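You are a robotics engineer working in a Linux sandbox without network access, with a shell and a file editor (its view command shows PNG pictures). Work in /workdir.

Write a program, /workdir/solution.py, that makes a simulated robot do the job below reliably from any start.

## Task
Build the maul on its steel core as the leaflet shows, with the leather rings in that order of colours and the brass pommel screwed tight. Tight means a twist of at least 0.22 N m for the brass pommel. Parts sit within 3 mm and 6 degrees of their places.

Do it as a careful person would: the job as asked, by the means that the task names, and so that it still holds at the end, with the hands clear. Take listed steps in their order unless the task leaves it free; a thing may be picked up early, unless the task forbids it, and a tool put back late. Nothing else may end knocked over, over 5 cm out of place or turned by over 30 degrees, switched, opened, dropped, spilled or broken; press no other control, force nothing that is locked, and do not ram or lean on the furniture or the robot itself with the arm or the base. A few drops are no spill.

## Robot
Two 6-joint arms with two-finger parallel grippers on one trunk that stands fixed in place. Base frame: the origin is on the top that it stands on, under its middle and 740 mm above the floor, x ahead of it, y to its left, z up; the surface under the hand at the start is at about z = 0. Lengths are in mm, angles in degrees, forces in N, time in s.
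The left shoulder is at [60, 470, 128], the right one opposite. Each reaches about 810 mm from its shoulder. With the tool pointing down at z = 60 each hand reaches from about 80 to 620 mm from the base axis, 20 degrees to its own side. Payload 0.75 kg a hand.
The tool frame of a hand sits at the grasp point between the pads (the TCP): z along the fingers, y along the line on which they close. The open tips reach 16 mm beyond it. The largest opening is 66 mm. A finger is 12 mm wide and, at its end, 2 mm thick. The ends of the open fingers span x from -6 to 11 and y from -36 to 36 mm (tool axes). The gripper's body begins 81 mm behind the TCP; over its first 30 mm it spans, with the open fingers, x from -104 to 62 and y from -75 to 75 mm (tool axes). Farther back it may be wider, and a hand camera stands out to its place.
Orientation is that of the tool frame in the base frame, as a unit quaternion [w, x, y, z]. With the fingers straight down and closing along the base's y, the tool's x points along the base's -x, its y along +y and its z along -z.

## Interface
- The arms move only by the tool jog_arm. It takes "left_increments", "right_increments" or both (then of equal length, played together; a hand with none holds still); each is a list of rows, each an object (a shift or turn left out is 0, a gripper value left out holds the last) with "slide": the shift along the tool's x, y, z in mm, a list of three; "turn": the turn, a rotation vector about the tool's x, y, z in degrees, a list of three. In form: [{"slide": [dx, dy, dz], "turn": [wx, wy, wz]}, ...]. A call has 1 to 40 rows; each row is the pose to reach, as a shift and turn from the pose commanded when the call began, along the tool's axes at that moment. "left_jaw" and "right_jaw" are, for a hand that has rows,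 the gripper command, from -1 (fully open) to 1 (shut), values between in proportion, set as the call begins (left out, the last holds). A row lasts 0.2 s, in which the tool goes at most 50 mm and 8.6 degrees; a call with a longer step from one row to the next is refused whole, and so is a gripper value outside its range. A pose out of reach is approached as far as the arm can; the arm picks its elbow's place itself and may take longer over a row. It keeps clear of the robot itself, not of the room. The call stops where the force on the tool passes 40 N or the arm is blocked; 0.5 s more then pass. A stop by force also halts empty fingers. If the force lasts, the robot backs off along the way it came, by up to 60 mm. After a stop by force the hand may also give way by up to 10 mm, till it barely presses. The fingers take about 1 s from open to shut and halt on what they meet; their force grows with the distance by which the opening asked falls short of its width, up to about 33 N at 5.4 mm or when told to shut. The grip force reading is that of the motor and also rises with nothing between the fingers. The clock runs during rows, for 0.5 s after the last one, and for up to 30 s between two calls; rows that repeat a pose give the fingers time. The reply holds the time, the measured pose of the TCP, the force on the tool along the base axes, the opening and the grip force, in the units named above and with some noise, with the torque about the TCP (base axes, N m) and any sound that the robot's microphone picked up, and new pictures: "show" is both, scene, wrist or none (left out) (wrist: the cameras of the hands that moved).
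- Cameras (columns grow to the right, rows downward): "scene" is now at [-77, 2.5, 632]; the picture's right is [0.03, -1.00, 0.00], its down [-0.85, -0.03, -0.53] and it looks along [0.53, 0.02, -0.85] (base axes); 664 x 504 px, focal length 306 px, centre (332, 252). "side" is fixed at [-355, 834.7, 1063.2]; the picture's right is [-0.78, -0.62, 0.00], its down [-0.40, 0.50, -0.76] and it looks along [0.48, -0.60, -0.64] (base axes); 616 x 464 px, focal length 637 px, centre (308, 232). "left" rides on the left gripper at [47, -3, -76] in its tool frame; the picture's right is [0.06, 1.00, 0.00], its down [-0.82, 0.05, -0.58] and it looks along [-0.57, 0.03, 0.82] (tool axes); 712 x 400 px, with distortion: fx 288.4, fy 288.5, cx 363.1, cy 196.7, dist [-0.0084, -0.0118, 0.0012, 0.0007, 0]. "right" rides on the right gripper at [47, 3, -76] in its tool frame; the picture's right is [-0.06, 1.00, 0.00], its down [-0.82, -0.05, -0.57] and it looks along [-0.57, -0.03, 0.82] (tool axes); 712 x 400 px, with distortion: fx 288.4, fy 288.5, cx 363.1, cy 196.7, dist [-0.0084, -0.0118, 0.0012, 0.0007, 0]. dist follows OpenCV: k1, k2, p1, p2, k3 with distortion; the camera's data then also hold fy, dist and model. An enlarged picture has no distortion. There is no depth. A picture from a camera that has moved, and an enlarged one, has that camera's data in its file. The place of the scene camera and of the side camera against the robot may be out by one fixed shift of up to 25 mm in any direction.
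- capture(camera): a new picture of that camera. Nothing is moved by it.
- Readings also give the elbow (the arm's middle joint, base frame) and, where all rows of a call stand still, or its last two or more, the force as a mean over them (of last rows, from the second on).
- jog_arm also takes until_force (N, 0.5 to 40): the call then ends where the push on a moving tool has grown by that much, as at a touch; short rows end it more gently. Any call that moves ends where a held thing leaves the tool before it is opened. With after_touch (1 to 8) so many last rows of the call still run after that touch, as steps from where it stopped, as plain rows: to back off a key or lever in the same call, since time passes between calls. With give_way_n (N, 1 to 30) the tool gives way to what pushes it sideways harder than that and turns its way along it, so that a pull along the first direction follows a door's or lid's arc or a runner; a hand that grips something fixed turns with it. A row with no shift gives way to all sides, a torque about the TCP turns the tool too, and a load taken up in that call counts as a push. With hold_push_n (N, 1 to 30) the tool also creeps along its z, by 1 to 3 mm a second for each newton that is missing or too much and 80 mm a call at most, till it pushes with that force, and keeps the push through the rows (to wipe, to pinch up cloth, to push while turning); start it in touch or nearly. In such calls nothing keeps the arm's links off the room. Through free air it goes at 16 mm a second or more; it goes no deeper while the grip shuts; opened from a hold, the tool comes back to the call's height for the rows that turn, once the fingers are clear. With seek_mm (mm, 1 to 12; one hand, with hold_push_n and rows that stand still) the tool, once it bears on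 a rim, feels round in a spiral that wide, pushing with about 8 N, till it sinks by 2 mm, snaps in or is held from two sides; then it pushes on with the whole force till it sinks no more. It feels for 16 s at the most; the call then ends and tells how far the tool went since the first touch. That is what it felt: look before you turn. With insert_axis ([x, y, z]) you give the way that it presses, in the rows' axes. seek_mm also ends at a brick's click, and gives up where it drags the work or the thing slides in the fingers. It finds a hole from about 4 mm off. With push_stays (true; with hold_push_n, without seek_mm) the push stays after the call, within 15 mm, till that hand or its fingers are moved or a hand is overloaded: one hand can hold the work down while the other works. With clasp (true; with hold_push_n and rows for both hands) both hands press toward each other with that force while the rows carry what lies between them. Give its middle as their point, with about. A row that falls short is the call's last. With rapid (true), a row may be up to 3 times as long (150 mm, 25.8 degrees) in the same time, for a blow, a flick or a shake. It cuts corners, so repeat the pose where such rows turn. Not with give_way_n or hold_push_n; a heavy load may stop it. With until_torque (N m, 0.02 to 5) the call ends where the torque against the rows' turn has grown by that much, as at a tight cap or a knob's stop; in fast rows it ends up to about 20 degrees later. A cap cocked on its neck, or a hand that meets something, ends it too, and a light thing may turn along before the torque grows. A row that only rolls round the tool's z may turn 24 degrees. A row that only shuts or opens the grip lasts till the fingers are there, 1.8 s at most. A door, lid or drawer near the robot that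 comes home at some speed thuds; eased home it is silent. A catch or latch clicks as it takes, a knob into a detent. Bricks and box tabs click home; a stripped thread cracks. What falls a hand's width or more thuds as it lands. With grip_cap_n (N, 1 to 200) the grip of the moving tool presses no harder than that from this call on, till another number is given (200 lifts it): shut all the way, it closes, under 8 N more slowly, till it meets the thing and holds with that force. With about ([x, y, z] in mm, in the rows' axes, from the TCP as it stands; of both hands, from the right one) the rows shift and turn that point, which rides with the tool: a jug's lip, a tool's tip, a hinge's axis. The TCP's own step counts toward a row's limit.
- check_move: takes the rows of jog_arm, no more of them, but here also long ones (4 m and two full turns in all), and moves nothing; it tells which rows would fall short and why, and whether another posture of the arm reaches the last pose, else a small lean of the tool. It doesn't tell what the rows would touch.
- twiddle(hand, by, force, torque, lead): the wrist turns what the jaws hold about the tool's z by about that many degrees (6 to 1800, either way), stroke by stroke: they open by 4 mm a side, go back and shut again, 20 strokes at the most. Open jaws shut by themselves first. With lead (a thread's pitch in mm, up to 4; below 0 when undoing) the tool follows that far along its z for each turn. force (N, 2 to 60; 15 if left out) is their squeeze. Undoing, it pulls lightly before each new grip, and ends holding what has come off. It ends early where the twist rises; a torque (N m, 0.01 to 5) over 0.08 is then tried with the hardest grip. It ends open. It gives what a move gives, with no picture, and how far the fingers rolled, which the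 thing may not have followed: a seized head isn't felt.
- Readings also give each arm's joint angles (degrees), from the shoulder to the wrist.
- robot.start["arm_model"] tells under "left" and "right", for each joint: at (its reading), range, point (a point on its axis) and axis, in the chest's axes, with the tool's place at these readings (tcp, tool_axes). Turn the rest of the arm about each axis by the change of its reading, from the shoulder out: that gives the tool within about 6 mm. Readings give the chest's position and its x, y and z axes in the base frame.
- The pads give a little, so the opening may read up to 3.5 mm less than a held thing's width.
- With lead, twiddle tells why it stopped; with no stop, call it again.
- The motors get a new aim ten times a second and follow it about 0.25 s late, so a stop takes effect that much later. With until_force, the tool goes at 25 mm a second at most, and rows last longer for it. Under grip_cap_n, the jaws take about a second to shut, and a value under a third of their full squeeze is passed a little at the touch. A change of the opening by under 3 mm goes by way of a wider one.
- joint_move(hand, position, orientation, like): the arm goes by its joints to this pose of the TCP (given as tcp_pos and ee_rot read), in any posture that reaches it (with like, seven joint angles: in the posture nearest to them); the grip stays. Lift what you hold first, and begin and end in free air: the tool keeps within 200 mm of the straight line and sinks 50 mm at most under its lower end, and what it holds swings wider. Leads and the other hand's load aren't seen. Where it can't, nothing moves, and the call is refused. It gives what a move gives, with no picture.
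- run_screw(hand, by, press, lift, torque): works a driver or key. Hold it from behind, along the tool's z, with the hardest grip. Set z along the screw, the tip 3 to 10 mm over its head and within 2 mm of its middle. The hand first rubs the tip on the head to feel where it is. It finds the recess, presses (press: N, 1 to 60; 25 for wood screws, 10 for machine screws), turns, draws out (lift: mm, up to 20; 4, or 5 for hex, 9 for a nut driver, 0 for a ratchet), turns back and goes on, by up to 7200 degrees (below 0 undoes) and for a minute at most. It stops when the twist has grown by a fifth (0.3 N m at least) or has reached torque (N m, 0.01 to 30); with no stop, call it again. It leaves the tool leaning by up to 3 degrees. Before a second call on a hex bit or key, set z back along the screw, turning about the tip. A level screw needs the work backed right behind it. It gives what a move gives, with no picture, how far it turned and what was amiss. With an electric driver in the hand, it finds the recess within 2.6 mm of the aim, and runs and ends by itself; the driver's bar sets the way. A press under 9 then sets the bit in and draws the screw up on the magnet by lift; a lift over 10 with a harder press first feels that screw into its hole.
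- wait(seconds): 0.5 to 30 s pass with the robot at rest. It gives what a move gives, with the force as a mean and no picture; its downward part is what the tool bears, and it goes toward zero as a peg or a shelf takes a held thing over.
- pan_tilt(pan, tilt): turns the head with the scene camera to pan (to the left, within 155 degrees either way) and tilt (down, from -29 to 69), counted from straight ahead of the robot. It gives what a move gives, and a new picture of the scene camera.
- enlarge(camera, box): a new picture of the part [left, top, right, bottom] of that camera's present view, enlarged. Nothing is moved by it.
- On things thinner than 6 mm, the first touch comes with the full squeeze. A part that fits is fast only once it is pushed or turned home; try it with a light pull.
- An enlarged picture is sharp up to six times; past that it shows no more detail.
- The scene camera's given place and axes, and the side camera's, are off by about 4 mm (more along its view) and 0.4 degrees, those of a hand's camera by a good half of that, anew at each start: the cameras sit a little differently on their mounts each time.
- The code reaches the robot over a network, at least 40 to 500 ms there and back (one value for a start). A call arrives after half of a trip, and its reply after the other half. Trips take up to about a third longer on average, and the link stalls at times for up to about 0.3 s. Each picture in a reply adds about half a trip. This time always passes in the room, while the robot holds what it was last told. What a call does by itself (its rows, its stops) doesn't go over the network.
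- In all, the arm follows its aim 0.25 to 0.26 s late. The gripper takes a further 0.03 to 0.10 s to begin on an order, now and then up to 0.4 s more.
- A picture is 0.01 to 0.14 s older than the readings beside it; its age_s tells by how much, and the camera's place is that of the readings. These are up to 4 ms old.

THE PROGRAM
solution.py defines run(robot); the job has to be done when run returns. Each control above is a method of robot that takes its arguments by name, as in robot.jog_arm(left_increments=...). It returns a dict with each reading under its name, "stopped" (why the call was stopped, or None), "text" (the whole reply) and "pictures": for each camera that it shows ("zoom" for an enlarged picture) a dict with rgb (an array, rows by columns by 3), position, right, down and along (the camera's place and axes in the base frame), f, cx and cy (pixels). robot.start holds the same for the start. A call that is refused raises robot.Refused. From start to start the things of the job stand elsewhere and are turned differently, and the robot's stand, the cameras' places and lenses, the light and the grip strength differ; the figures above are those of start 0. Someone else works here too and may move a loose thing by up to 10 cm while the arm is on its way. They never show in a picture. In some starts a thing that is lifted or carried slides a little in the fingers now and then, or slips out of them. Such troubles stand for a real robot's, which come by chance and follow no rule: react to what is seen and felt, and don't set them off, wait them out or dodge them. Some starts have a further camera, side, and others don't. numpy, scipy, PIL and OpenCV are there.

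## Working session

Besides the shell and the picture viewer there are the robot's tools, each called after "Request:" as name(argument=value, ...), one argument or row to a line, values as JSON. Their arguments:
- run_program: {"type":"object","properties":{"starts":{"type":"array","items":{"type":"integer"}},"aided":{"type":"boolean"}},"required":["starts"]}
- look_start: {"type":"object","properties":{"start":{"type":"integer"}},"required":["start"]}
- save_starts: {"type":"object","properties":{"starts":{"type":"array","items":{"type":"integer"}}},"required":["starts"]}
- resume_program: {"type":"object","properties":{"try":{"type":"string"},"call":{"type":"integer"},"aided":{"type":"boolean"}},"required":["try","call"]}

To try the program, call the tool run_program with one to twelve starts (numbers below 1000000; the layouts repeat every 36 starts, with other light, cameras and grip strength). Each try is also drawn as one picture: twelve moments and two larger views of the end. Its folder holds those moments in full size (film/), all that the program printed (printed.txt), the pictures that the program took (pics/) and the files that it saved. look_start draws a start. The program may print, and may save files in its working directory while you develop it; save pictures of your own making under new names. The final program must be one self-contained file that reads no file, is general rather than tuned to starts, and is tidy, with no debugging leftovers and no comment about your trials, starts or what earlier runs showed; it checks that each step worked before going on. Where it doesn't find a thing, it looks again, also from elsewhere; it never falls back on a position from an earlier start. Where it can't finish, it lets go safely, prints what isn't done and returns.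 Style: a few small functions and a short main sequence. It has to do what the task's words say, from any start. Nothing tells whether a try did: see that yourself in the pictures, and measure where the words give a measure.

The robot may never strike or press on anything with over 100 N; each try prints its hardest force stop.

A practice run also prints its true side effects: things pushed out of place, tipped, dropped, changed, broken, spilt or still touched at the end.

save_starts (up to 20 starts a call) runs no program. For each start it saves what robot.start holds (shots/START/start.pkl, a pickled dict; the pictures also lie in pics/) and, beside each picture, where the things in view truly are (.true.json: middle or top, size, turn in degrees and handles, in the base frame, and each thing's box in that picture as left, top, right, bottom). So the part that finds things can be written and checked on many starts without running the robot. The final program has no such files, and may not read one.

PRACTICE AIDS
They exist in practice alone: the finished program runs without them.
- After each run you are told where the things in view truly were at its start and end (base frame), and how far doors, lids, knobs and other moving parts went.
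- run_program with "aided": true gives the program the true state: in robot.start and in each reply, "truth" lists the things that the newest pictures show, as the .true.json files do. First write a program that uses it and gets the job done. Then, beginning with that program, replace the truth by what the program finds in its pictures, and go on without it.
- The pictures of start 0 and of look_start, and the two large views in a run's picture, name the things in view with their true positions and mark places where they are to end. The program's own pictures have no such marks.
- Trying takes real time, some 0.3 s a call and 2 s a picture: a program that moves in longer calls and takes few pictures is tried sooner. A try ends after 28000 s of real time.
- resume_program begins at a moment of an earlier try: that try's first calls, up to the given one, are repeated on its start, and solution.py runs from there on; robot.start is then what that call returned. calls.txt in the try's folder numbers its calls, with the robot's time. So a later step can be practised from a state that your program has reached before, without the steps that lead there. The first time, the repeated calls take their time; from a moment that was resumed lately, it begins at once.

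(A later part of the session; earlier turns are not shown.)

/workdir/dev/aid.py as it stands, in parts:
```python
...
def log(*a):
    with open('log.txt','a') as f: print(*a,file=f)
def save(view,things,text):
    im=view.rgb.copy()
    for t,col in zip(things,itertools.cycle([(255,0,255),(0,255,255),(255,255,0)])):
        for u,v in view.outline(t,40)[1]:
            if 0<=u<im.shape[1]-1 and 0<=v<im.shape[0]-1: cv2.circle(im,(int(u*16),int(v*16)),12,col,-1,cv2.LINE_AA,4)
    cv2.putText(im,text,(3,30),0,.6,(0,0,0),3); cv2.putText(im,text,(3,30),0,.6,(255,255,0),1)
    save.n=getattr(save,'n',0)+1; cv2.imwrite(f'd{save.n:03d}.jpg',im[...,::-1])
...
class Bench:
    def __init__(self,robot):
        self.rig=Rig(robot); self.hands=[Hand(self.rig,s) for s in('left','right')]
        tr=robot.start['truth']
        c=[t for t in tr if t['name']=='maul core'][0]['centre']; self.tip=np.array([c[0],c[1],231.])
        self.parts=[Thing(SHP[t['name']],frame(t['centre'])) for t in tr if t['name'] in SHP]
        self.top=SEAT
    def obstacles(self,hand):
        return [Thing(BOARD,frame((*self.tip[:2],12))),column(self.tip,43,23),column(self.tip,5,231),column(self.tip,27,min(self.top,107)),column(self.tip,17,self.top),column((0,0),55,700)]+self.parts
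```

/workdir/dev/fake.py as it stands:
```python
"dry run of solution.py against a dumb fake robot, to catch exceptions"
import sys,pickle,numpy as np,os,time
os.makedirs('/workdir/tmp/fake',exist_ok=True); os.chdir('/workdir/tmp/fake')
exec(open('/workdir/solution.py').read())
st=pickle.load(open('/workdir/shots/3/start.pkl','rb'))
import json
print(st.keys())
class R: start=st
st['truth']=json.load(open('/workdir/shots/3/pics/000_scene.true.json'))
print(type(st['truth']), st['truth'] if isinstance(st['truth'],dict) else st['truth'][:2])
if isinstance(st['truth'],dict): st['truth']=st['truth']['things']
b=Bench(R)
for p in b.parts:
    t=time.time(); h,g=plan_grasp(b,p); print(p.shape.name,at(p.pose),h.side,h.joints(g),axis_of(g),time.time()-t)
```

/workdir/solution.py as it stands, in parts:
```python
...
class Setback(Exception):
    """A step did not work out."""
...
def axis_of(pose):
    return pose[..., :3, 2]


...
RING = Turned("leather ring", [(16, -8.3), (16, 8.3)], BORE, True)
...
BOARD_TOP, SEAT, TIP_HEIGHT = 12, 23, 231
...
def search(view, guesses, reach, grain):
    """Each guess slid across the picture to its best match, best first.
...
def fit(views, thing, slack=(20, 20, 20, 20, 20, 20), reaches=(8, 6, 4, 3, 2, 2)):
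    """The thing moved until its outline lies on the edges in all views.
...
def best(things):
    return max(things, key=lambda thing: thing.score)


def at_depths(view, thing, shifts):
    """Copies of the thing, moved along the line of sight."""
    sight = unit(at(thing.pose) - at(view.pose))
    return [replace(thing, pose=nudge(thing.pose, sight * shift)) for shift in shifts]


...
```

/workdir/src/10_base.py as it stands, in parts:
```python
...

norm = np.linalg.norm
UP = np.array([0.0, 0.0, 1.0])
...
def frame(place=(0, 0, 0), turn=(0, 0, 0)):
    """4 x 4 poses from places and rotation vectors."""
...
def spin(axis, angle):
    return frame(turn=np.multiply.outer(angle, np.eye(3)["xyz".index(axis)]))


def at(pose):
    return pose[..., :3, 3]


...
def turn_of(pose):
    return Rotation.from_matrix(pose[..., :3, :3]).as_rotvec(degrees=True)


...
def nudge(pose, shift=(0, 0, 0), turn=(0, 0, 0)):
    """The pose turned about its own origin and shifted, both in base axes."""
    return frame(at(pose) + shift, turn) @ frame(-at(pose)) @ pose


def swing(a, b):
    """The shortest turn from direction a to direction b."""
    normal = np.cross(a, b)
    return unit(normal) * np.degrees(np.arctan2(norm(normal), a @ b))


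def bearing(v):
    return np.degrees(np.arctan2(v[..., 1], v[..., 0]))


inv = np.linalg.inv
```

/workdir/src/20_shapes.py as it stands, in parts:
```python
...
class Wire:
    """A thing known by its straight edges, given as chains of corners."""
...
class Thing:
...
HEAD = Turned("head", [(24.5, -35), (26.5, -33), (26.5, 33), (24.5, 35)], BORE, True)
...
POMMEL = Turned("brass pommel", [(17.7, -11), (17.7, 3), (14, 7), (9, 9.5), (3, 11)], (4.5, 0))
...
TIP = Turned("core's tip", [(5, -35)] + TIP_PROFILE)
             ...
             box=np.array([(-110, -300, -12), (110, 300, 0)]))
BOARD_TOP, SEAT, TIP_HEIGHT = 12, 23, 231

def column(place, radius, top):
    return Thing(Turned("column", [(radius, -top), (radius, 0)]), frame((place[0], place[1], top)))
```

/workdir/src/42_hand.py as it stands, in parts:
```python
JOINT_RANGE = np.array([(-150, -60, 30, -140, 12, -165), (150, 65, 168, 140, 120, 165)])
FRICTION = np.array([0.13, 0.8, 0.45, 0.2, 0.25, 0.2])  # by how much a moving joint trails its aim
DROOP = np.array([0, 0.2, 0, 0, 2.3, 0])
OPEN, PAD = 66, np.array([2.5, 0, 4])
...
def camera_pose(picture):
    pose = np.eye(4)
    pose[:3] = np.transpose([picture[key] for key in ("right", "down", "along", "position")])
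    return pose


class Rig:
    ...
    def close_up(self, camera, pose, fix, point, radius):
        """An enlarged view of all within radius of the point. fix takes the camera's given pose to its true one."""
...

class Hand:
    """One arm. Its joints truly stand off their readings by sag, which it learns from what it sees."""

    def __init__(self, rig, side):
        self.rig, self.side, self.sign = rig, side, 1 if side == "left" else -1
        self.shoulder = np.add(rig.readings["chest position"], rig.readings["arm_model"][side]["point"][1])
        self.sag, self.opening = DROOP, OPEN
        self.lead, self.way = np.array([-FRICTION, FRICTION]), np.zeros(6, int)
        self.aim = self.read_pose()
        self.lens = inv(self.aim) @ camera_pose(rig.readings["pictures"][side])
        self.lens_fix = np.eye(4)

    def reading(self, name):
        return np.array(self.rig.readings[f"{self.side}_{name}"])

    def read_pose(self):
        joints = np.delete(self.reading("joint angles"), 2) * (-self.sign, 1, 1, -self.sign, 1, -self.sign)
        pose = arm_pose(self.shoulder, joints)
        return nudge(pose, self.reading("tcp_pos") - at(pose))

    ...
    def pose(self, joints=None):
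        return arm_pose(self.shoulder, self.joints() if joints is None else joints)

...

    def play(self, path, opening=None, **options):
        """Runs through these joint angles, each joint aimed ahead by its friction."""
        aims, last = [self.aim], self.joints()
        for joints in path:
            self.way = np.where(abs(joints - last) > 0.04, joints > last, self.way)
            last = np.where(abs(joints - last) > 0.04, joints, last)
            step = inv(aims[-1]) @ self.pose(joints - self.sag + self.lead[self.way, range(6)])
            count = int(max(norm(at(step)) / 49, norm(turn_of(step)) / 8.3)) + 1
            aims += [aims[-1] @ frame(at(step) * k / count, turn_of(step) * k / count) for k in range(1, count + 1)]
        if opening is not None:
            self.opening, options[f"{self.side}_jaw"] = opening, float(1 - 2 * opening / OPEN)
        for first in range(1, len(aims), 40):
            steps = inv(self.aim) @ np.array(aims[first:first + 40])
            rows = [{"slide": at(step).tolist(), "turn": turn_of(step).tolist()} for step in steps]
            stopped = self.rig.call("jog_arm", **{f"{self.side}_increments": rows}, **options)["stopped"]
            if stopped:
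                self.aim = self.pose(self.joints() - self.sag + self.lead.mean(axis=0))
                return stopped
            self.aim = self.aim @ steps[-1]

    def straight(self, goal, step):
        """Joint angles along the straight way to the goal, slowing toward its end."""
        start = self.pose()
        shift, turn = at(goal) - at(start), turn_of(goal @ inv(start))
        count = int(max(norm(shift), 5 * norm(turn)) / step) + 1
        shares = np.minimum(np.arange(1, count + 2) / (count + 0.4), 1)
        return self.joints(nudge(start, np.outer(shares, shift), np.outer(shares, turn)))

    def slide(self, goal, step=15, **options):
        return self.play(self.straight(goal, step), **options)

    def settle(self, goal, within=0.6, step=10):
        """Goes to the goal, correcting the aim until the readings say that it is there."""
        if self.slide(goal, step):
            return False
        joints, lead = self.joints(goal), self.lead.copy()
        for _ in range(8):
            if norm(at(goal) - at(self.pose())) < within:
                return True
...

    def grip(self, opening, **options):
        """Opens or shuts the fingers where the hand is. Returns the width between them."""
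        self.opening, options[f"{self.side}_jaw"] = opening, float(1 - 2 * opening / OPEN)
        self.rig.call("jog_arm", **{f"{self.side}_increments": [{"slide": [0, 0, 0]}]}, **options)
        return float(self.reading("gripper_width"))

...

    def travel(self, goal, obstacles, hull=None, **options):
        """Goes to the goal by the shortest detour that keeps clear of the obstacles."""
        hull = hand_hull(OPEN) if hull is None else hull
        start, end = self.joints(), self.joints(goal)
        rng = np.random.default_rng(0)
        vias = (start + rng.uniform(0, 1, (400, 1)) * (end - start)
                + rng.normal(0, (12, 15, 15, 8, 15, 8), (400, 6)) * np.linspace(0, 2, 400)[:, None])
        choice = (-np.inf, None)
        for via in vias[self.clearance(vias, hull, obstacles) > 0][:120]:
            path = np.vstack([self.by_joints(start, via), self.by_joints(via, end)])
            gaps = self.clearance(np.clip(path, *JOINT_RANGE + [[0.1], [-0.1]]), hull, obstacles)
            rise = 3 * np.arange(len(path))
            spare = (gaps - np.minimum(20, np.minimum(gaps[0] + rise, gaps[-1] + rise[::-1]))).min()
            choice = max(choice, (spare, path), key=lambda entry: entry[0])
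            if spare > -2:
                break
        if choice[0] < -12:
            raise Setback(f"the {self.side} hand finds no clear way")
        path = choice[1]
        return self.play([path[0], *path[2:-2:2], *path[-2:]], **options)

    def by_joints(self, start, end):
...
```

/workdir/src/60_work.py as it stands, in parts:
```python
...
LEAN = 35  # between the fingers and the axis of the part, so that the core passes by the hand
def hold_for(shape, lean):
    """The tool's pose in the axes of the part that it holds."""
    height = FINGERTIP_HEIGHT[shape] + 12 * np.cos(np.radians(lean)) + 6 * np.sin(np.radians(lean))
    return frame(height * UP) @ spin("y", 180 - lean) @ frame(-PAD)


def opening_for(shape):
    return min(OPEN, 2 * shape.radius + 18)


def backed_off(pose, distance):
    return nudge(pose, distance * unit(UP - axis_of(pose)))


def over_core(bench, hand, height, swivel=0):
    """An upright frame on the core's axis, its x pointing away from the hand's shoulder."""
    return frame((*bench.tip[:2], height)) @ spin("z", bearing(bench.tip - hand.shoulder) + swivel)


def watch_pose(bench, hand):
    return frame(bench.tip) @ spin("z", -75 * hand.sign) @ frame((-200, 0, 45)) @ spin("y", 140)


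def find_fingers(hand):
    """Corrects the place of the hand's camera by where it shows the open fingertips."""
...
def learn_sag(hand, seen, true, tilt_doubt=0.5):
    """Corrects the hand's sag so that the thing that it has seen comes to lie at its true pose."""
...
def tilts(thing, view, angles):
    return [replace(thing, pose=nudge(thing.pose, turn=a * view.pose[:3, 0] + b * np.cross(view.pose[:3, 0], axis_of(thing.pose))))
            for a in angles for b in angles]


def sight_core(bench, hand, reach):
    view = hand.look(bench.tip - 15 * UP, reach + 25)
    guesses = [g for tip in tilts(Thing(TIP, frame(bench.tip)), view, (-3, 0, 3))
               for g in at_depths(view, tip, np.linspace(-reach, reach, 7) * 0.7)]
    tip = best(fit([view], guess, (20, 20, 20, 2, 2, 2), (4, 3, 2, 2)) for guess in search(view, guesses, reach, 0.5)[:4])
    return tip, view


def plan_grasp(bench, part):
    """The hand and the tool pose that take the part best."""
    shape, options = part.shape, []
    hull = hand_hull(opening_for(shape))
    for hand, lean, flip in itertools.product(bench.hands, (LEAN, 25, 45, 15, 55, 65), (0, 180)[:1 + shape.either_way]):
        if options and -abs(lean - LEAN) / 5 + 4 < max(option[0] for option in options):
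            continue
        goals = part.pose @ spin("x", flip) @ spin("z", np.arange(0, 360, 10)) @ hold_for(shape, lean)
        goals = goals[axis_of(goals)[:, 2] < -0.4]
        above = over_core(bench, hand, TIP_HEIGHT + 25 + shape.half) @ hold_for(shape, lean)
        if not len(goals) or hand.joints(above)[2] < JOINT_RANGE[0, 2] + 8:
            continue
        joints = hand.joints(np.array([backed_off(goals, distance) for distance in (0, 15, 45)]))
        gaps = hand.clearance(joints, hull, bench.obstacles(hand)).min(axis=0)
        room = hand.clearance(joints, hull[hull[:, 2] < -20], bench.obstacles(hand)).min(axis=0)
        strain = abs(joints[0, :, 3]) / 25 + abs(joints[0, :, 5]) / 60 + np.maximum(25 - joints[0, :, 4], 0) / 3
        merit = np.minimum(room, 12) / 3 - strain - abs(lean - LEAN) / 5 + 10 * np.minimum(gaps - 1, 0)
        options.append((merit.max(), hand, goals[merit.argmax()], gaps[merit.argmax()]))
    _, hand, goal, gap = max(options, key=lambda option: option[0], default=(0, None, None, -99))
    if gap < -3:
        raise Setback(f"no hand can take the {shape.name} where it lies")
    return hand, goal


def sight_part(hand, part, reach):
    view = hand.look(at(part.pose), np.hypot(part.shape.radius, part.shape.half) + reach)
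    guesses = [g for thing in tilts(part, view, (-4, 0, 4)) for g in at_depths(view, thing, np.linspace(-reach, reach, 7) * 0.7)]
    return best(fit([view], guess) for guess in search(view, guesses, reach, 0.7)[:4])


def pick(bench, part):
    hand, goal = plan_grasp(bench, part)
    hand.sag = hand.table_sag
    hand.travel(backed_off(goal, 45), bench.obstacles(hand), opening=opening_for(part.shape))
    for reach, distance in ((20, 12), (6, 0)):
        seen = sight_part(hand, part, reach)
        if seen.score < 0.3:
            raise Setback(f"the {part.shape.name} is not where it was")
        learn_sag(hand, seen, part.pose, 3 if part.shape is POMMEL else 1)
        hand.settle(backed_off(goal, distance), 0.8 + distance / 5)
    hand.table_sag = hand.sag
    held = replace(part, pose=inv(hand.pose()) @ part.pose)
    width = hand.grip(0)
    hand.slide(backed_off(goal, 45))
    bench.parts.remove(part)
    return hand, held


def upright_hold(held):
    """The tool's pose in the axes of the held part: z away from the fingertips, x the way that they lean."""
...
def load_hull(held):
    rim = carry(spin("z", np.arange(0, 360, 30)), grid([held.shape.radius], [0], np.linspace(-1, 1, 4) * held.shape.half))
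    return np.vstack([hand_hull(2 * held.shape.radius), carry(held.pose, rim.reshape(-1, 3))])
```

```bash
cd /workdir && python3 - <<'E'
s=open('src/42_hand.py').read()
a=s.index('        self.lead, self.way ='); b=s.index('    def reading')
s=s[:a]+'''        self.lens = inv(self.read_pose()) @ camera_pose(rig.readings["pictures"][side])
        self.lens_fix = np.eye(4)
        self.aim_afresh()
        if np.allclose(self.aim[:3, :3], np.diag([-1, 1, -1]), atol=0.03):
            self.aim[:3, :3] = np.diag([-1, 1, -1])

    def aim_afresh(self):
        self.aim, self.plan = self.read_pose(), self.joints(self.read_pose())
        self.lead, self.bias = np.zeros(6), np.zeros(3)

'''+s[b:]
a=s.index('    def play'); b=s.index('    def grip')
s=s[:a]+'''    def play(self, path, opening=None, **options):
        """Runs through these joint angles, each joint aimed ahead by its friction. Tells whether it got through."""
        aims = [self.aim]
        for joints in np.subtract(path, self.sag):
            self.lead, self.plan = np.clip(self.lead + 4 * (joints - self.plan), -FRICTION, FRICTION), joints
            step = inv(aims[-1]) @ nudge(self.pose(joints + self.lead), self.bias)
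            count = int(max(norm(at(step)) / 49, norm(turn_of(step)) / 8.3)) + 1
            aims += [aims[-1] @ frame(at(step) * k / count, turn_of(step) * k / count) for k in range(1, count + 1)]
        if opening is not None:
            self.opening, options[f"{self.side}_jaw"] = opening, float(1 - 2 * opening / OPEN)
        for first in range(1, len(aims), 40):
            steps = inv(self.aim) @ np.array(aims[first:first + 40])
            rows = [{"slide": at(step).tolist(), "turn": turn_of(step).tolist()} for step in steps]
            if self.rig.call("jog_arm", **{f"{self.side}_increments": rows}, **options)["stopped"]:
                self.aim_afresh()
                return False
            self.aim = self.aim @ steps[-1]
        return True

    def planned(self):
        return self.pose(self.plan + self.sag)

    def slide(self, goal, step=15, **options):
        start = self.planned()
        count = int(max(norm(at(goal) - at(start)), 5 * norm(turn_of(goal @ inv(start)))) / step) + 1
        return self.play(self.joints(between(start, goal, np.arange(1, count + 1) / count)), **options)

    def settle(self, goal, within=0.6, stages=(0.5, 0.75, 0.9)):
        """Closes in on the goal in ever shorter steps, each aimed further by what the last fell short."""
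        for stage in between(self.planned(), goal, [*stages, 1, 1, 1, 1]):
            if not self.slide(stage, 8):
                return False
            if norm((at(goal) - at(self.pose())) / within) < 1:
                return True
            self.bias += np.clip(0.9 * (at(stage) - at(self.pose())), -4, 4)
        return norm((at(goal) - at(self.pose())) / within) < 2

'''+s[b:]
s=s.replace("start, end = self.joints(), self.joints(goal)","start, end = self.plan + self.sag, self.joints(goal)")
s=s.replace("        path = choice[1]\n","        path, self.bias = choice[1], self.bias / 2\n")
open('src/42_hand.py','w').write(s)
s=open('src/10_base.py').read()
s=s.replace('def swing(','''def between(start, goal, shares):
    return nudge(start, np.outer(shares, at(goal) - at(start)), np.outer(shares, turn_of(goal @ inv(start))))


def swing(''').replace('\n\ninv = np.linalg.inv\n','').replace('norm = np.linalg.norm','norm, inv = np.linalg.norm, np.linalg.inv')
open('src/10_base.py','w').write(s)
s=open('src/60_work.py').read()
s=s.replace('frame((-200, 0, 45))','frame((-270, 0, 50))')
s=s.replace("+ np.maximum(25 - joints[0, :, 4], 0) / 3","+ np.maximum(25 - joints[0, :, 4], 0) / 3\n        strain += np.maximum(70 - joints[0, :, 2], 0) / 4")
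open('src/60_work.py','w').write(s)
E
cat > dev/e2.py <<'E'
def run(robot):
    b=Bench(robot); rig=b.rig
    oc=rig.call
    G=[None]
    def call(c,**k):
        r=oc(c,**k)
        if G[0] is not None:
            R=spin('z',bearing(at(G[0])-h.shoulder))[:3,:3]
            log('   ',r['t'],len(k[h.side+'_increments']),(at(h.pose())-at(G[0]))@R,(at(h.pose())-at(h.planned()))@R,turn_of(h.pose()@inv(G[0]))@R,h.bias@R,h.lead/FRICTION,r['stopped'] or '')
        return r
    rig.call=call
    for h in b.hands: h.travel(watch_pose(b,h),b.obstacles(h))
    for p in b.parts[1:6]:
        G[0]=None
        h,g=plan_grasp(b,p); g=nudge(g,30*UP)
        h.travel(backed_off(g,45),b.obstacles(h)); G[0]=g; log('grasp',h.side,h.joints(g))
        log(h.settle(g,(1.2,1.2,.7))); G[0]=None
        g=over_core(b,h,TIP_HEIGHT+25)@hold_for(RING,LEAN)
        h.travel(nudge(g,35*UP+4*g[:3,1]),b.obstacles(h)); G[0]=g; log('core',h.joints(g))
        log(h.settle(g,(.5,.5,2)))
        for k in range(3): h.slide(nudge(g,-6*(k+1)*UP),4)
        G[0]=None
        h.travel(watch_pose(b,h),b.obstacles(h))
E
cat src/*.py dev/aid.py dev/e2.py > solution.py; python3 dev/fake.py | tail -10
```

```text
head [345. 162.  47.] left [-39.2   4.6 124.3 -41.9  26.1  65. ] [ 0.2 -0.5 -0.8] 0.11274528503417969
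brass guard [ 254. -188.   19.] right [ 61.6  29.3  94.1 -10.4  90.2 164.7] [-0.1 -0.6 -0.8] 0.21717333793640137
leather ring [ 228. -259.    9.] right [  34.2   14.6  121.9   24.9   71.8 -149.7] [-0.6  0.1 -0.8] 0.20070838928222656
leather ring [492.  27.   9.] left [-51.3  42.   72.7  28.9  38.  -49.9] [ 0.5 -0.2 -0.8] 0.16812777519226074
leather ring [281. -29.  21.] left [-70.3  27.1  97.5  28.4  24.8 -43. ] [ 0.4 -0.4 -0.8] 0.06477713584899902
leather ring [428.  97.  21.] left [-32.7  38.7  76.4 -38.1  68.1 102.9] [-0.3 -0.5 -0.8] 0.16690635681152344
leather ring [ 507. -119.    9.] right [37.7 31.  93.3  3.8 20.8 -5.4] [ 0.4  0.4 -0.8] 0.15706467628479004
leather ring [298.  89.  21.] right [ 70.8  37.4  78.8 -22.2  32.6  36.3] [ 0.4  0.4 -0.8] 0.10145020484924316
ferrule [283. 253.  17.] left [-26.3  16.1 116.9 -30.3  71.  139.9] [-0.5 -0.3 -0.8] 0.14304876327514648
brass pommel [215. -59.  11.] left [-74.3  31.6  88.5   3.2  35.   -6.5] [ 0.1 -0.4 -0.9] 0.14585280418395996
```

Request:
run_program(
  starts=[3],
  aided=true,
)

```text
start 3: the program ran to its end; ended at 127 s after 79 calls; force stops 0; side effects: none; picture: runs/010_start3/film.png
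truly, at the start (base frame, mm): maul head middle [345.0, 162.0, 47.0], turned 45.0 degrees; brass guard middle [254.0, -188.0, 19.0], turned 121.0 degrees; leather grip ring middle [228.0, -259.0, 9.0], turned -119.0 degrees; leather grip ring middle [492.0, 27.0, 9.0], turned -17.0 degrees; leather grip ring middle [281.0, -29.0, 21.0], turned 68.0 degrees; leather grip ring middle [428.0, 97.0, 21.0], turned -132.0 degrees; leather grip ring middle [507.0, -119.0, 9.0], turned 115.0 degrees; leather grip ring middle [298.0, 89.0, 21.0], turned 147.0 degrees; ferrule middle [283.0, 253.0, 17.0], turned -126.0 degrees; brass pommel middle [215.0, -59.0, 11.0], turned 9.0 degrees; maul core middle [360.0, 5.0, 122.0], turned -90.0 degrees; maul kit board middle [360.0, 5.0, 12.0], turned -90.0 degrees; leaflet middle [612.0, 288.0, 133.0], turned -92.0 degrees; polishing cloth middle [354.0, 483.0, 15.0], its own corners [[396.0, 429.0, 1.0], [434.0, 554.0, 1.0], [428.0, 555.0, 1.0], [255.0, 512.0, 1.0]], 36% lying open
truly, at the end (base frame, mm): maul head middle [345.0, 162.0, 47.0], turned 45.0 degrees; brass guard middle [254.0, -188.0, 19.0], turned 121.0 degrees; leather grip ring middle [228.0, -259.0, 9.0], turned -119.0 degrees; leather grip ring middle [492.0, 27.0, 9.0], turned -17.0 degrees; leather grip ring middle [281.0, -29.0, 21.0], turned 68.0 degrees; leather grip ring middle [428.0, 97.0, 21.0], turned -132.0 degrees; leather grip ring middle [507.0, -119.0, 9.0], turned 115.0 degrees; leather grip ring middle [298.0, 89.0, 21.0], turned 147.0 degrees; ferrule middle [283.0, 253.0, 17.0], turned -126.0 degrees; brass pommel middle [215.0, -59.0, 11.0], turned 9.0 degrees; polishing cloth middle [354.0, 483.0, 15.0], its own corners [[396.0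, 429.0, 1.0], [434.0, 554.0, 1.0], [428.0, 555.0, 1.0], [255.0, 512.0, 1.0]], 36% lying open; maul core middle [360.0, 5.0, 122.0], turned -90.0 degrees; polishing cloth middle [381.0, -499.0, 15.0], its own corners [[456.0, -494.0, 1.0], [381.0, -450.0, 8.0], [242.0, -444.0, 1.0], [408.0, -573.0, 1.0]], 32% lying open; leaflet middle [617.0, 291.0, 133.0], turned -91.0 degrees; maul kit board middle [360.0, 5.0, 12.0], turned -90.0 degrees
```

```bash
cd /workdir && cat runs/010_start3/log.txt
```

```text
grasp right [ 61.6  26.4  92.5 -10.5  94.6 163.9]
    15.6 3 [ 5.1  1.7 22.6] [-1.  -1.1  1.2] [-0.2  0.5  0.3] [0. 0. 0.] [-1.  1.  1. -1. -1.  1.] 
    16.6 2 [ 2.1  1.4 11.7] [-1. -0.  1.] [-0.3  0.4  0.3] [ 0.9  1.  -1. ] [-1.  1.  1. -1. -1.  1.] 
    17.5 1 [1.1 0.5 4.2] [-0.1 -0.1 -0.1] [-0.3  0.5  0.3] [ 1.8  1.  -1.9] [-1.  1.  1. -1. -1.  1.] 
    18.3 1 [ 0.1  0.2 -1.3] [ 0.1  0.2 -1.3] [-0.3  0.5  0.3] [ 1.9  1.1 -1.9] [-1.  1.  1. -1. -1.  1.] 
    19.1 1 [-0.   0.1 -1.5] [-0.   0.1 -1.5] [-0.3  0.4  0.3] [ 1.8  0.9 -0.8] [-1.  1.  1. -1. -1.  1.] 
    19.9 1 [-0.3  0.1 -1.5] [-0.3  0.1 -1.5] [-0.3  0.6  0.3] [1.9 0.8 0.6] [-1.  1.  1. -1. -1.  1.] 
    20.8 1 [-0.8 -0.5 -1.1] [-0.8 -0.5 -1.1] [-0.4  0.8  0.3] [2.2 0.7 1.9] [-1.  1.  1. -1. -1.  1.] 
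True
core [57.7 18.  64.8  0.  62.2 -0. ]
    28.1 3 [3.7 2.2 9.3] [ 3.7  0.2 -8.2] [0.1 1.8 0.2] [1.5 0.5 1.5] [-1. -1.  1.  1. -1. -1.] 
    29.1 2 [0.1 1.8 4.9] [ 0.1  0.8 -3.8] [0.  1.8 0.3] [-1.9  0.3  5.5] [-1. -1.  1.  1. -1. -1.] 
    30.0 1 [0.2 0.3 3. ] [ 0.2 -0.1 -0.5] [0.  1.7 0.3] [-2.  -0.4  8.9] [-1. -1.  1.  1. -1. -1.] 
    30.8 1 [-0.3  0.5 -0.4] [-0.3  0.5 -0.4] [0.1 1.9 0.2] [-2.2 -0.3  9.4] [-1. -1.  1.  1. -1. -1.] 
    31.6 1 [-0.4  0.4 -0.5] [-0.4  0.4 -0.5] [0.1 1.8 0.2] [-2.  -0.7  9.7] [-1. -1.  1.  1. -1. -1.] 
    32.5 1 [-0.5  0.2 -0.4] [-0.5  0.2 -0.4] [0.  1.8 0.2] [-1.6 -1.1 10.2] [-1. -1.  1.  1. -1. -1.] 
    33.3 1 [-0.7 -0.1 -0.2] [-0.7 -0.1 -0.2] [0.1 1.7 0.2] [-1.2 -1.2 10.5] [-1. -1.  1.  1. -1. -1.] 
True
    34.3 2 [ 0.3 -0.4 -4. ] [ 0.3 -0.4  2. ] [0.1 1.6 0.2] [-0.6 -1.1 10.7] [-1. -1.  1.  1. -1. -1.] 
    35.4 2 [  0.2  -0.7 -10.5] [ 0.2 -0.7  1.5] [0.  1.8 0.3] [-0.6 -1.1 10.7] [-1. -1.  1.  1. -1. -1.] 
    36.4 2 [  0.6  -0.6 -16.7] [ 0.6 -0.6  1.3] [0.  1.8 0.3] [-0.6 -1.1 10.7] [-1. -1.  1.  1. -1. -1.] 
grasp right [  34.2   10.5  120.5   24.2   76.9 -147.3]
    44.3 3 [ 1.3 -6.9 26.6] [-2.  -1.   5.2] [0.3 0.4 0.3] [-0.1 -0.3  2.7] [ 1.  1.  1.  1. -1. -1.] 
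    45.3 2 [ 2.4 -2.5 12.2] [0.8 0.5 1.5] [0.3 0.4 0.3] [ 1.7  0.6 -1.3] [ 1.  1.  1.  1. -1. -1.] 
    46.1 1 [ 0.2 -1.   3.5] [-0.5  0.2 -0.8] [0.4 0.4 0.3] [ 1.   0.2 -2.7] [ 1.  1.  1.  1. -1. -1.] 
    47.0 1 [-0.3 -0.1  0.4] [-0.3 -0.1  0.4] [0.3 0.3 0.3] [ 1.4  0.1 -2. ] [ 1.  1.  1.  1. -1. -1.] 
True
core [57.7 18.  64.8  0.  62.2 -0. ]
    53.1 3 [2.6 2.9 7. ] [  2.6   0.9 -10.5] [-0.3  1.6  0.1] [ 0.7 -0.  -1. ] [-1. -1.  1.  1. -1. -1.] 
    54.4 2 [-0.2  0.8  1.8] [-0.2 -0.2 -6.9] [-0.3  1.7  0.2] [-1.6 -0.8  3. ] [-1. -1.  1.  1. -1. -1.] 
    55.3 1 [-0.1  0.8  1.1] [-0.1  0.4 -2.4] [-0.3  1.5  0.1] [-1.4 -0.7  7. ] [-1. -1.  1.  1. -1. -1.] 
    56.1 1 [-0.1 -0.1  0.2] [-0.1 -0.1  0.2] [-0.3  1.6  0.2] [-1.4 -1.   9.2] [-1. -1.  1.  1. -1. -1.] 
True
    57.3 2 [ 0.7 -0.3 -6. ] [ 0.7 -0.3 -0. ] [-0.3  1.5  0.2] [-1.4 -1.   9.2] [-1. -1.  1.  1. -1. -1.] 
    58.3 2 [ -0.5  -0.6 -11.8] [-0.5 -0.6  0.2] [-0.3  1.5  0.2] [-1.4 -1.   9.2] [-1. -1.  1.  1. -1. -1.] 
    59.3 2 [ -0.7  -0.5 -17.5] [-0.7 -0.5  0.5] [-0.3  1.5  0.2] [-1.4 -1.   9.2] [-1. -1.  1.  1. -1. -1.] 
grasp left [-51.3  39.5  71.1  26.6  41.6 -47. ]
    67.2 3 [-7.1 -3.  18.1] [-1.  -0.  -3.4] [-0.2  0.7  0.2] [0. 0. 0.] [ 1.  1. -1.  1. -1. -1.] 
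    68.3 2 [-5.  -1.   7.8] [-1.9  0.4 -2.9] [-0.1  1.1  0.2] [0.9 0.  3. ] [ 1.  1. -1.  1. -1. -1.] 
    69.1 1 [-1.1 -0.5  5. ] [0.1 0.1 0.7] [-0.2  0.9  0.2] [ 2.7 -0.4  5.6] [ 1.  1. -1.  1. -1. -1.] 
    69.9 1 [0.1 0.2 0.9] [0.1 0.2 0.9] [-0.1  0.9  0.1] [ 2.6 -0.4  5. ] [ 1.  1. -1.  1. -1. -1.] 
    70.8 1 [-0.   0.3  0. ] [-0.   0.3  0. ] [-0.2  0.9  0.2] [ 2.5 -0.6  4.2] [ 1.  1. -1.  1. -1. -1.] 
True
core [-57.2  16.1  67.7   0.   61.3  -0. ]
    76.1 3 [2.9 1.1 9.3] [ 2.9 -0.9 -8.2] [ 0.2  1.7 -0.3] [ 1.3 -0.   2.1] [-1. -1.  1.  1. -1. -1.] 
    77.2 2 [1.2 1.1 4.4] [ 1.2  0.1 -4.3] [ 0.2  1.6 -0.2] [-1.3  0.7  6.1] [-1. -1.  1.  1. -1. -1.] 
    78.0 1 [0.5 1.1 3. ] [ 0.5  0.7 -0.5] [ 0.2  1.6 -0.2] [-2.4  0.7 10. ] [-1. -1.  1.  1. -1. -1.] 
    78.8 1 [ 0.  -0.3 -0.6] [ 0.  -0.3 -0.6] [ 0.2  1.6 -0.3] [-2.8  0.  10.4] [-1. -1.  1.  1. -1. -1.] 
True
    79.9 2 [ 0.  -0.8 -6.8] [ 0.  -0.8 -0.8] [ 0.2  1.6 -0.3] [-2.8  0.  10.4] [-1. -1.  1.  1. -1. -1.] 
    80.9 2 [ -1.3  -0.8 -12.3] [-1.3 -0.8 -0.3] [ 0.2  1.6 -0.3] [-2.8  0.  10.4] [-1. -1.  1.  1. -1. -1.] 
    81.9 2 [ -1.1  -0.7 -18.9] [-1.1 -0.7 -0.9] [ 0.2  1.7 -0.3] [-2.8  0.  10.4] [-1. -1.  1.  1. -1. -1.] 
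grasp left [-70.3  24.1  95.9  24.3  28.9 -38.5]
    89.6 3 [-9.5 -1.4 22.6] [-3.   0.5  1.1] [0.2 0.8 0.2] [-0.7 -0.1  2.6] [ 1.   1.  -0.3  1.  -1.  -1. ] 
    90.7 2 [-3.5 -1.2 10.3] [-0.2 -0.3 -0.4] [0.2 0.9 0.1] [ 2.  -0.6  1.6] [ 1.  1. -1.  1. -1. -1.] 
    91.5 1 [-1.3 -1.   4. ] [-0.  -0.6 -0.3] [0.2 0.9 0.3] [ 2.2 -0.3  1.9] [ 1.  1. -1.  1. -1. -1.] 
    92.4 1 [-0.2 -0.2  0.4] [-0.2 -0.2  0.4] [0.2 1.  0.2] [2.2 0.3 2.2] [ 1.  1. -1.  1. -1. -1.] 
True
core [-57.2  16.1  67.7   0.   61.3  -0. ]
    97.3 3 [2.7 2.3 7.9] [ 2.7  0.3 -9.6] [ 0.1  1.7 -0.3] [ 1.1 -0.   1.1] [-1. -1.  1.  1. -1. -1.] 
    98.3 2 [0.5 0.9 3. ] [ 0.5 -0.1 -5.7] [ 0.3  1.6 -0.3] [-1.3 -0.3  5.1] [-1. -1.  1.  1. -1. -1.] 
    99.2 1 [0.1 0.7 1.9] [ 0.1  0.3 -1.6] [ 0.2  1.7 -0.3] [-1.7 -0.2  9.1] [-1. -1.  1.  1. -1. -1.] 
    100.0 1 [ 0.4 -0.3 -0.3] [ 0.4 -0.3 -0.3] [ 0.3  1.6 -0.4] [-1.8 -0.5 10.5] [-1. -1.  1.  1. -1. -1.] 
True
    101.0 2 [ 0.1 -1.  -6.9] [ 0.1 -1.  -0.9] [ 0.3  1.7 -0.3] [-1.8 -0.5 10.5] [-1. -1.  1.  1. -1. -1.] 
    102.0 2 [ -0.1  -1.  -13. ] [-0.1 -1.  -1. ] [ 0.3  1.7 -0.2] [-1.8 -0.5 10.5] [-1. -1.  1.  1. -1. -1.] 
    103.1 2 [ -0.   -0.8 -19. ] [-0.  -0.8 -1. ] [ 0.3  1.6 -0.2] [-1.8 -0.5 10.5] [-1. -1.  1.  1. -1. -1.] 
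grasp left [-32.7  36.3  74.7 -37.2  71.4 100.2]
    110.2 3 [-4.8  6.7 20.1] [-3.   0.1 -1.4] [-0.2  0.6 -0.3] [-0.5 -0.   2.6] [-1.  1.  1. -1. -1.  1.] 
    111.2 2 [-3.5  2.7  8.4] [-2.6 -0.6 -2.3] [-0.3  1.1 -0.4] [ 2.2 -0.1  3.9] [-1.  1.  1. -1. -1.  1.] 
    112.0 1 [-1.6  1.6  3.2] [-1.3  0.3 -1.1] [-0.3  1.4 -0.3] [4.6 0.4 6. ] [-1.  1.  1. -1. -1.  1.] 
    112.9 1 [-0.8  0.1  0.1] [-0.8  0.1  0.1] [-0.2  1.5 -0.4] [5.8 0.1 7. ] [-1.  1.  1. -1. -1.  1.] 
True
core [-57.2  16.1  67.7   0.   61.3  -0. ]
    118.0 3 [5.2 2.3 8.9] [ 5.2  0.3 -8.6] [ 0.4  2.  -0.1] [2.8 0.6 3.5] [-1. -1.  1.  1. -1. -1.] 
    119.0 2 [0.8 1.2 4.4] [ 0.8  0.2 -4.3] [ 0.4  1.8 -0.1] [-1.8  0.4  7.5] [-1. -1.  1.  1. -1. -1.] 
    119.8 1 [0.2 1.2 2.8] [ 0.2  0.8 -0.7] [ 0.3  1.9 -0.1] [-2.5  0.2 11.4] [-1. -1.  1.  1. -1. -1.] 
    120.7 1 [-0.1 -0.1  0.8] [-0.1 -0.1  0.8] [ 0.5  1.9 -0.1] [-2.7 -0.6 12. ] [-1. -1.  1.  1. -1. -1.] 
True
    121.7 2 [-0.9 -0.2 -5.4] [-0.9 -0.2  0.6] [ 0.4  2.  -0.1] [-2.7 -0.6 12. ] [-1. -1.  1.  1. -1. -1.] 
    122.8 2 [ -0.8  -0.6 -11.4] [-0.8 -0.6  0.6] [ 0.4  1.8 -0.2] [-2.7 -0.6 12. ] [-1. -1.  1.  1. -1. -1.] 
    123.8 2 [ -0.5  -0.7 -17. ] [-0.5 -0.7  1. ] [ 0.3  1.9 -0.1] [-2.7 -0.6 12. ] [-1. -1.  1.  1. -1. -1.] 
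```

```bash
cd /workdir && python3 - <<'E'
def sub(f,a,b):
    s=open(f).read(); assert a in s,(f,a); open(f,'w').write(s.replace(a,b))
f='src/42_hand.py'
sub(f,"FRICTION = np.array([0.13, 0.8, 0.45, 0.2, 0.25, 0.2])  # by how much a moving joint trails its aim",
"FRICTION = np.array([(-0.13, -1.15, -0.75, -0.2, -0.45, -0.2),  # by how much a joint trails its aim, either way\n                     (0.13, 0.8, 0.2, 0.2, 0.05, 0.2)])")
sub(f,"-FRICTION, FRICTION), joints","*FRICTION), joints")
sub(f,"self.lead, self.bias = np.zeros(6), np.zeros(3)","self.lead, self.bias = FRICTION.mean(axis=0), np.zeros((2, 3))")
sub(f,"self.lead), self.bias)","self.lead), *self.bias)")
sub(f,"            self.bias += np.clip(0.9 * (at(stage) - at(self.pose())), -4, 4)\n","""            self.bias[0] += np.clip(0.9 * (at(stage) - at(self.pose())), -5, 5)
            if norm(at(goal) - at(stage)) > 4:
                self.bias[1] += 0.8 * turn_of(stage @ inv(self.pose()))
""")
sub(f,"[*stages, 1, 1, 1, 1]","[*stages, 1, 1, 1]")
sub(f,"        return self.play([path[0], *path[2:-2:2], *path[-2:]], **options)\n","""        if not self.play([path[0], *path[pace:-2:pace], *path[-2:]], **options):
            if pace == 1:
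                raise Setback(f"the {self.side} hand is held up")
            self.travel(goal, obstacles, hull, 1, **options)
""")
sub(f,"def travel(self, goal, obstacles, hull=None, **options)","def travel(self, goal, obstacles, hull=None, pace=2, **options)")
sub('src/20_shapes.py',"BOARD_TOP, SEAT",'''LEAFLET = Wire("leaflet", [(-210, 0, 0), (210, 0, 0), (210, 297, 0), (-210, 297, 0), (-210, 0, 0)],
               box=np.array([(-210, -20, -150), (210, 297, 0)]))
GRIPPER = Wire("gripper", box=np.array([(-110, -77, -240), (64, 77, 16)]))
BOARD_TOP, SEAT''')
f='src/60_work.py'
s=open(f).read()
a=s.index('def sight_core'); b=s.index('def plan_grasp')
s=s[:a]+'''def find_tip(view, tip, reach):
    """The core's tip in this view, within reach of where it is expected."""
    guesses = [guess for tilted in tilts(Thing(TIP, frame(tip)), view, (-3, 0, 3))
               for guess in at_depths(view, tilted, np.linspace(-0.7, 0.7, 7) * reach)]
    return best(fit([view], guess, (8, 8, 8, 2, 2, 2), (4, 3, 2, 2)) for guess in search(view, guesses, reach, 0.5)[:4])


def find_part(view, part, reach):
    guesses = [guess for tilted in tilts(part, view, (-4, 0, 4))
               for guess in at_depths(view, tilted, np.linspace(-0.7, 0.7, 7) * reach)]
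    return best(fit([view], guess) for guess in search(view, guesses, reach, 0.7)[:4])


'''+s[b:]
a=s.index('def sight_part'); b=s.index('def pick')
s=s[:a]+'''def sight_part(hand, part, reach):
    return find_part(hand.look(at(part.pose), np.hypot(part.shape.radius, part.shape.half) + reach), part, reach)


'''+s[b:]
s=s.replace('''((20, 12), (6, 0)):''','''((20, 18), (6, 0)):''').replace("hand.settle(backed_off(goal, distance), 0.8 + distance / 5)","hand.settle(backed_off(goal, distance), np.array([1.2, 1.2, 0.8]) + distance / 5, (0.5, 0.8))")
s+='''

def registered(view, tip, reach):
    """The view with its camera moved so that the core's tip shows where it is, or None."""
    seen = find_tip(view, tip, reach)
    if seen.score > 0.4:
        view.pose = frame(tip, swing(axis_of(seen.pose), UP)) @ frame(-at(seen.pose)) @ view.pose
        return view


def sight_over_core(bench, hand, held):
    """The held part, placed against the core's tip by two cameras."""
    part = replace(held, pose=hand.pose() @ held.pose)
    middle = (at(part.pose) + bench.tip) / 2 + (held.shape.half - 35) / 2 * UP
    radius = norm(at(part.pose) - middle) + held.shape.half + 8
    eyes = bench.other(hand), bench.head if held.shape is HEAD else hand
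    views = [registered(eye.look(middle, radius), bench.tip, 14) for eye in eyes]
    if None in views:
        raise Setback("the core is not where it was")
    for view in 2 * views:
        part = search(view, [part], 10, 0.5)[0]
    return fit(views, part, (5, 5, 5, 3, 3, 3)), views


def thread(bench, hand, held):
    """Slides the held part down the core and lets go of it."""
    def goal(height):
        return over_core(bench, hand, height + held.shape.half) @ upright_hold(held.pose)

    hand.sag = hand.core_sag
    hand.travel(goal(TIP_HEIGHT + 45) @ frame((0, 4, 0)), bench.obstacles(hand), load_hull(held))
    hand.settle(goal(TIP_HEIGHT + 24) @ frame((0, 2, 0)), 3, (0.5,))
    for k in range(2):
        seen, views = sight_over_core(bench, hand, held)
        log('over', at(seen.pose) - bench.tip, at(seen.pose) - at(hand.pose() @ held.pose), swing(UP, axis_of(seen.pose)), seen.score, [(t['centre'], t['tilt']) for t in bench.rig.readings['truth'] if t['centre'][2] > 150])
        for v in views: save(v, [seen, Thing(TIP, frame(bench.tip))], 'over')
        held = replace(held, pose=inv(hand.pose()) @ seen.pose)
        if not k: hand.settle(goal(TIP_HEIGHT + 6), (0.5, 0.5, 2))
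    hand.slide(goal(TIP_HEIGHT - 24), 4)
    log('in', at(hand.pose()) - at(hand.planned()))
    low = max(bench.top + 1.5, 118 - at(goal(0))[2])
    hand.settle(goal(low), (3, 3, 1.5), (0.3, 0.6, 0.85))
    log('low', low + held.shape.half, at(hand.pose()) - at(hand.planned()))
    save(bench.other(hand).look(at(goal(low)), 50), [replace(held, pose=hand.pose() @ held.pose)], 'low')
    log([(t['name'], t['centre'], t['tilt']) for t in bench.rig.readings['truth'] if norm(t['centre'][:2] - bench.tip[:2]) < 30])
    hand.grip(opening_for(held.shape))
    bench.top += 2 * held.shape.half
    hand.slide(nudge(hand.planned(), 25 * UP - 70 * over_core(bench, hand, 0)[:3, 0]))
'''
open(f,'w').write(s)
s=open('src/42_hand.py').read()
s=s.replace('''class Hand:''','''class Head:
    """The scene camera. It truly sits off its given place by shift."""

    def __init__(self, rig):
        self.rig, self.shift = rig, np.zeros(3)
        self.given, self.aim = camera_pose(rig.readings["pictures"]["scene"]), None

    def turn(self, pan, tilt):
        if self.aim != (pan, tilt):
            self.aim = pan, tilt
            self.given = camera_pose(self.rig.call("pan_tilt", pan=pan, tilt=tilt)["pictures"]["scene"])

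    def look(self, point, radius):
        return self.rig.close_up("scene", self.given, frame(self.shift), point, radius)


class Hand:''')
open('src/42_hand.py','w').write(s)
sub('dev/aid.py',"        self.top=SEAT\n","""        self.top=SEAT; self.head=Head(self.rig)
        l=[t for t in tr if t['name']=='leaflet'][0]
        self.leaflet=Thing(LEAFLET,frame((*l['centre'][:2],0))@spin('z',l['yaw'])@frame((0,-96,0))@spin('x',63.2))
    def other(self,hand): return [h for h in self.hands if h is not hand][0]
""")
sub('dev/aid.py',"column((0,0),55,700)]","column((0,0),55,700),self.leaflet,Thing(GRIPPER,self.other(hand).pose())]")
s=open('dev/e1.py').read()
a=s.index('    try:')
s=s[:a]+'''    try:
        b.head.turn(0,58)
        for h in b.hands:
            find_fingers(h); log('lens',at(h.lens_fix))
            h.travel(watch_pose(b,h),b.obstacles(h))
        v=b.head.look(b.tip,60); t=find_tip(v,b.tip,35); save(v,[t],'scene'); b.head.shift=b.tip-at(t.pose); log('scene',b.head.shift,t.score)
        for h in b.hands:
            h.travel(over_core(b,h,TIP_HEIGHT+35)@hold_for(RING,LEAN),b.obstacles(h))
            v=h.look(b.tip-15*UP,50); t=find_tip(v,b.tip,25); log('core',at(t.pose)-b.tip,swing(UP,axis_of(t.pose)),t.score); save(v,[t],'core'); learn_sag(h,t,frame(b.tip)); log('sag',h.sag)
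            h.core_sag=h.table_sag=h.sag
            h.travel(watch_pose(b,h),b.obstacles(h))
            v=h.look(b.tip-15*UP,50); t=find_tip(v,b.tip,25); log('watch',at(t.pose)-b.tip,swing(UP,axis_of(t.pose)),t.score); save(v,[t],'watch'); learn_sag(h,t,frame(b.tip)); h.watch_sag=h.sag
        for part in list(b.parts):
            log('PICK',part.shape.name)
            h,held=pick(b,part)
            a=sight_part(h,replace(held,pose=h.pose()@held.pose),8); held=replace(held,pose=inv(h.pose())@a.pose)
            if part.shape is POMMEL: break
            thread(b,h,held)
            h.sag=h.watch_sag
            h.travel(watch_pose(b,h),b.obstacles(h))
        log('STATE',[(x.side,x.sag.tolist(),x.core_sag.tolist(),x.watch_sag.tolist(),at(x.lens_fix).tolist(),x.aim.tolist(),x.plan.tolist()) for x in b.hands],held.pose.tolist(),b.head.shift.tolist())
    finally: pickle.dump(V,open('views.pkl','wb'))
'''
open('dev/e1.py','w').write(s)
E
cat src/*.py dev/aid.py dev/e1.py > solution.py; python3 dev/fake.py | tail -10
```

```text
head [345. 162.  47.] left [-39.2   4.6 124.3 -41.9  26.1  65. ] [ 0.2 -0.5 -0.8] 0.13630414009094238
brass guard [ 254. -188.   19.] right [ 61.6  29.3  94.1 -10.4  90.2 164.7] [-0.1 -0.6 -0.8] 0.21465229988098145
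leather ring [ 228. -259.    9.] right [  34.2   14.6  121.9   24.9   71.8 -149.7] [-0.6  0.1 -0.8] 0.25399065017700195
leather ring [492.  27.   9.] left [-51.3  42.   72.7  28.9  38.  -49.9] [ 0.5 -0.2 -0.8] 0.23448395729064941
leather ring [281. -29.  21.] right [ 64.1  21.1 103.8  -3.4  30.2   6.7] [ 0.2  0.4 -0.9] 0.28739476203918457
leather ring [428.  97.  21.] left [-32.7  38.7  76.4 -38.1  68.1 102.9] [-0.3 -0.5 -0.8] 0.2570152282714844
leather ring [ 507. -119.    9.] right [37.7 31.  93.3  3.8 20.8 -5.4] [ 0.4  0.4 -0.8] 0.21293377876281738
leather ring [298.  89.  21.] left [ -71.8   33.9   85.2   33.    77.7 -123.9] [ 0.4  0.4 -0.8] 0.24815678596496582
ferrule [283. 253.  17.] left [-26.3  16.1 116.9 -30.3  71.  139.9] [-0.5 -0.3 -0.8] 0.2031567096710205
brass pommel [215. -59.  11.] left [-74.3  31.6  88.5   3.2  35.   -6.5] [ 0.1 -0.4 -0.9] 0.22900390625
```

Request:
run_program(
  starts=[3],
  aided=true,
)

```text
start 3: the program crashed; ended at 25 s after 16 calls; force stops 0; side effects: none; picture: runs/011_start3/film.png
truly, at the start (base frame, mm): maul head middle [345.0, 162.0, 47.0], turned 45.0 degrees; brass guard middle [254.0, -188.0, 19.0], turned 121.0 degrees; leather grip ring middle [228.0, -259.0, 9.0], turned -119.0 degrees; leather grip ring middle [492.0, 27.0, 9.0], turned -17.0 degrees; leather grip ring middle [281.0, -29.0, 21.0], turned 68.0 degrees; leather grip ring middle [428.0, 97.0, 21.0], turned -132.0 degrees; leather grip ring middle [507.0, -119.0, 9.0], turned 115.0 degrees; leather grip ring middle [298.0, 89.0, 21.0], turned 147.0 degrees; ferrule middle [283.0, 253.0, 17.0], turned -126.0 degrees; brass pommel middle [215.0, -59.0, 11.0], turned 9.0 degrees; maul core middle [360.0, 5.0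, 122.0], turned -90.0 degrees; maul kit board middle [360.0, 5.0, 12.0], turned -90.0 degrees; leaflet middle [612.0, 288.0, 133.0], turned -92.0 degrees; polishing cloth middle [354.0, 483.0, 15.0], its own corners [[396.0, 429.0, 1.0], [434.0, 554.0, 1.0], [428.0, 555.0, 1.0], [255.0, 512.0, 1.0]], 36% lying open
truly, at the end (base frame, mm): maul head middle [301.0, 194.0, 47.0], turned 45.0 degrees; brass guard middle [254.0, -188.0, 19.0], turned 121.0 degrees; leather grip ring middle [228.0, -259.0, 9.0], turned -119.0 degrees; leather grip ring middle [492.0, 27.0, 9.0], turned -17.0 degrees; leather grip ring middle [281.0, -29.0, 21.0], turned 68.0 degrees; leather grip ring middle [428.0, 97.0, 21.0], turned -132.0 degrees; leather grip ring middle [507.0, -119.0, 9.0], turned 115.0 degrees; leather grip ring middle [298.0, 89.0, 21.0], turned 147.0 degrees; ferrule middle [283.0, 253.0, 17.0], turned -126.0 degrees; brass pommel middle [215.0, -59.0, 11.0], turned 9.0 degrees; maul core middle [360.0, 5.0, 122.0], turned -90.0 degrees; maul kit board middle [360.0, 5.0, 12.0], turned -90.0 degrees; leaflet middle [612.0, 288.0, 133.0], turned -92.0 degrees; polishing cloth middle [354.0, 483.0, 15.0], its own corners [[396.0, 429.0, 1.0], [434.0, 554.0, 1.0], [428.0, 555.0, 1.0], [255.0, 512.0, 1.0]], 36% lying open; polishing cloth middle [381.0, -499.0, 15.0], its own corners [[456.0, -494.0, 1.0], [381.0, -450.0, 8.0], [242.0, -444.0, 1.0], [408.0, -573.0, 1.0]], 32% lying open
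Traceback (most recent call last):
  File "solution.py", line 740, in run
    h,held=pick(b,part)
           ~~~~^^^^^^^^
  File "solution.py", line 611, in pick
    raise Setback(f"the {part.shape.name} is not where it was")
<run_path>.Setback: the head is not where it was
```

```bash
cd /workdir; grep -v '^    ' runs/011_start3/log.txt | cut -c1-420; grep stopped runs/011_start3/log.txt
```

```text
lens [ 2.6 -0.5 -3. ]
lens [0.  1.  0.4]
scene [12.4 -8.6  5.4] 0.6212063
core [-7.9 -6.5 -2.9] [ 1.2 -0.6  0. ] 0.8608846
sag [ 1.2 -0.1 -0.  -0.4  2.5 -0.7]
watch [  8.2 -12.9   6.3] [ 3.3 -0.7  0. ] 0.62413764
core [-7.8  1.  -5.5] [ 0.3 -2.7  0. ] 0.75739145
sag [-1.2  0.1 -0.5  1.   1.8  1. ]
watch [ 7.3 19.6 -2.4] [-1.8 -0.1  0. ] 0.6473652
PICK head
sight 7 head [ -9.  -23.9  11.9] [ 2.3  2.2 -0. ] 0.16
```

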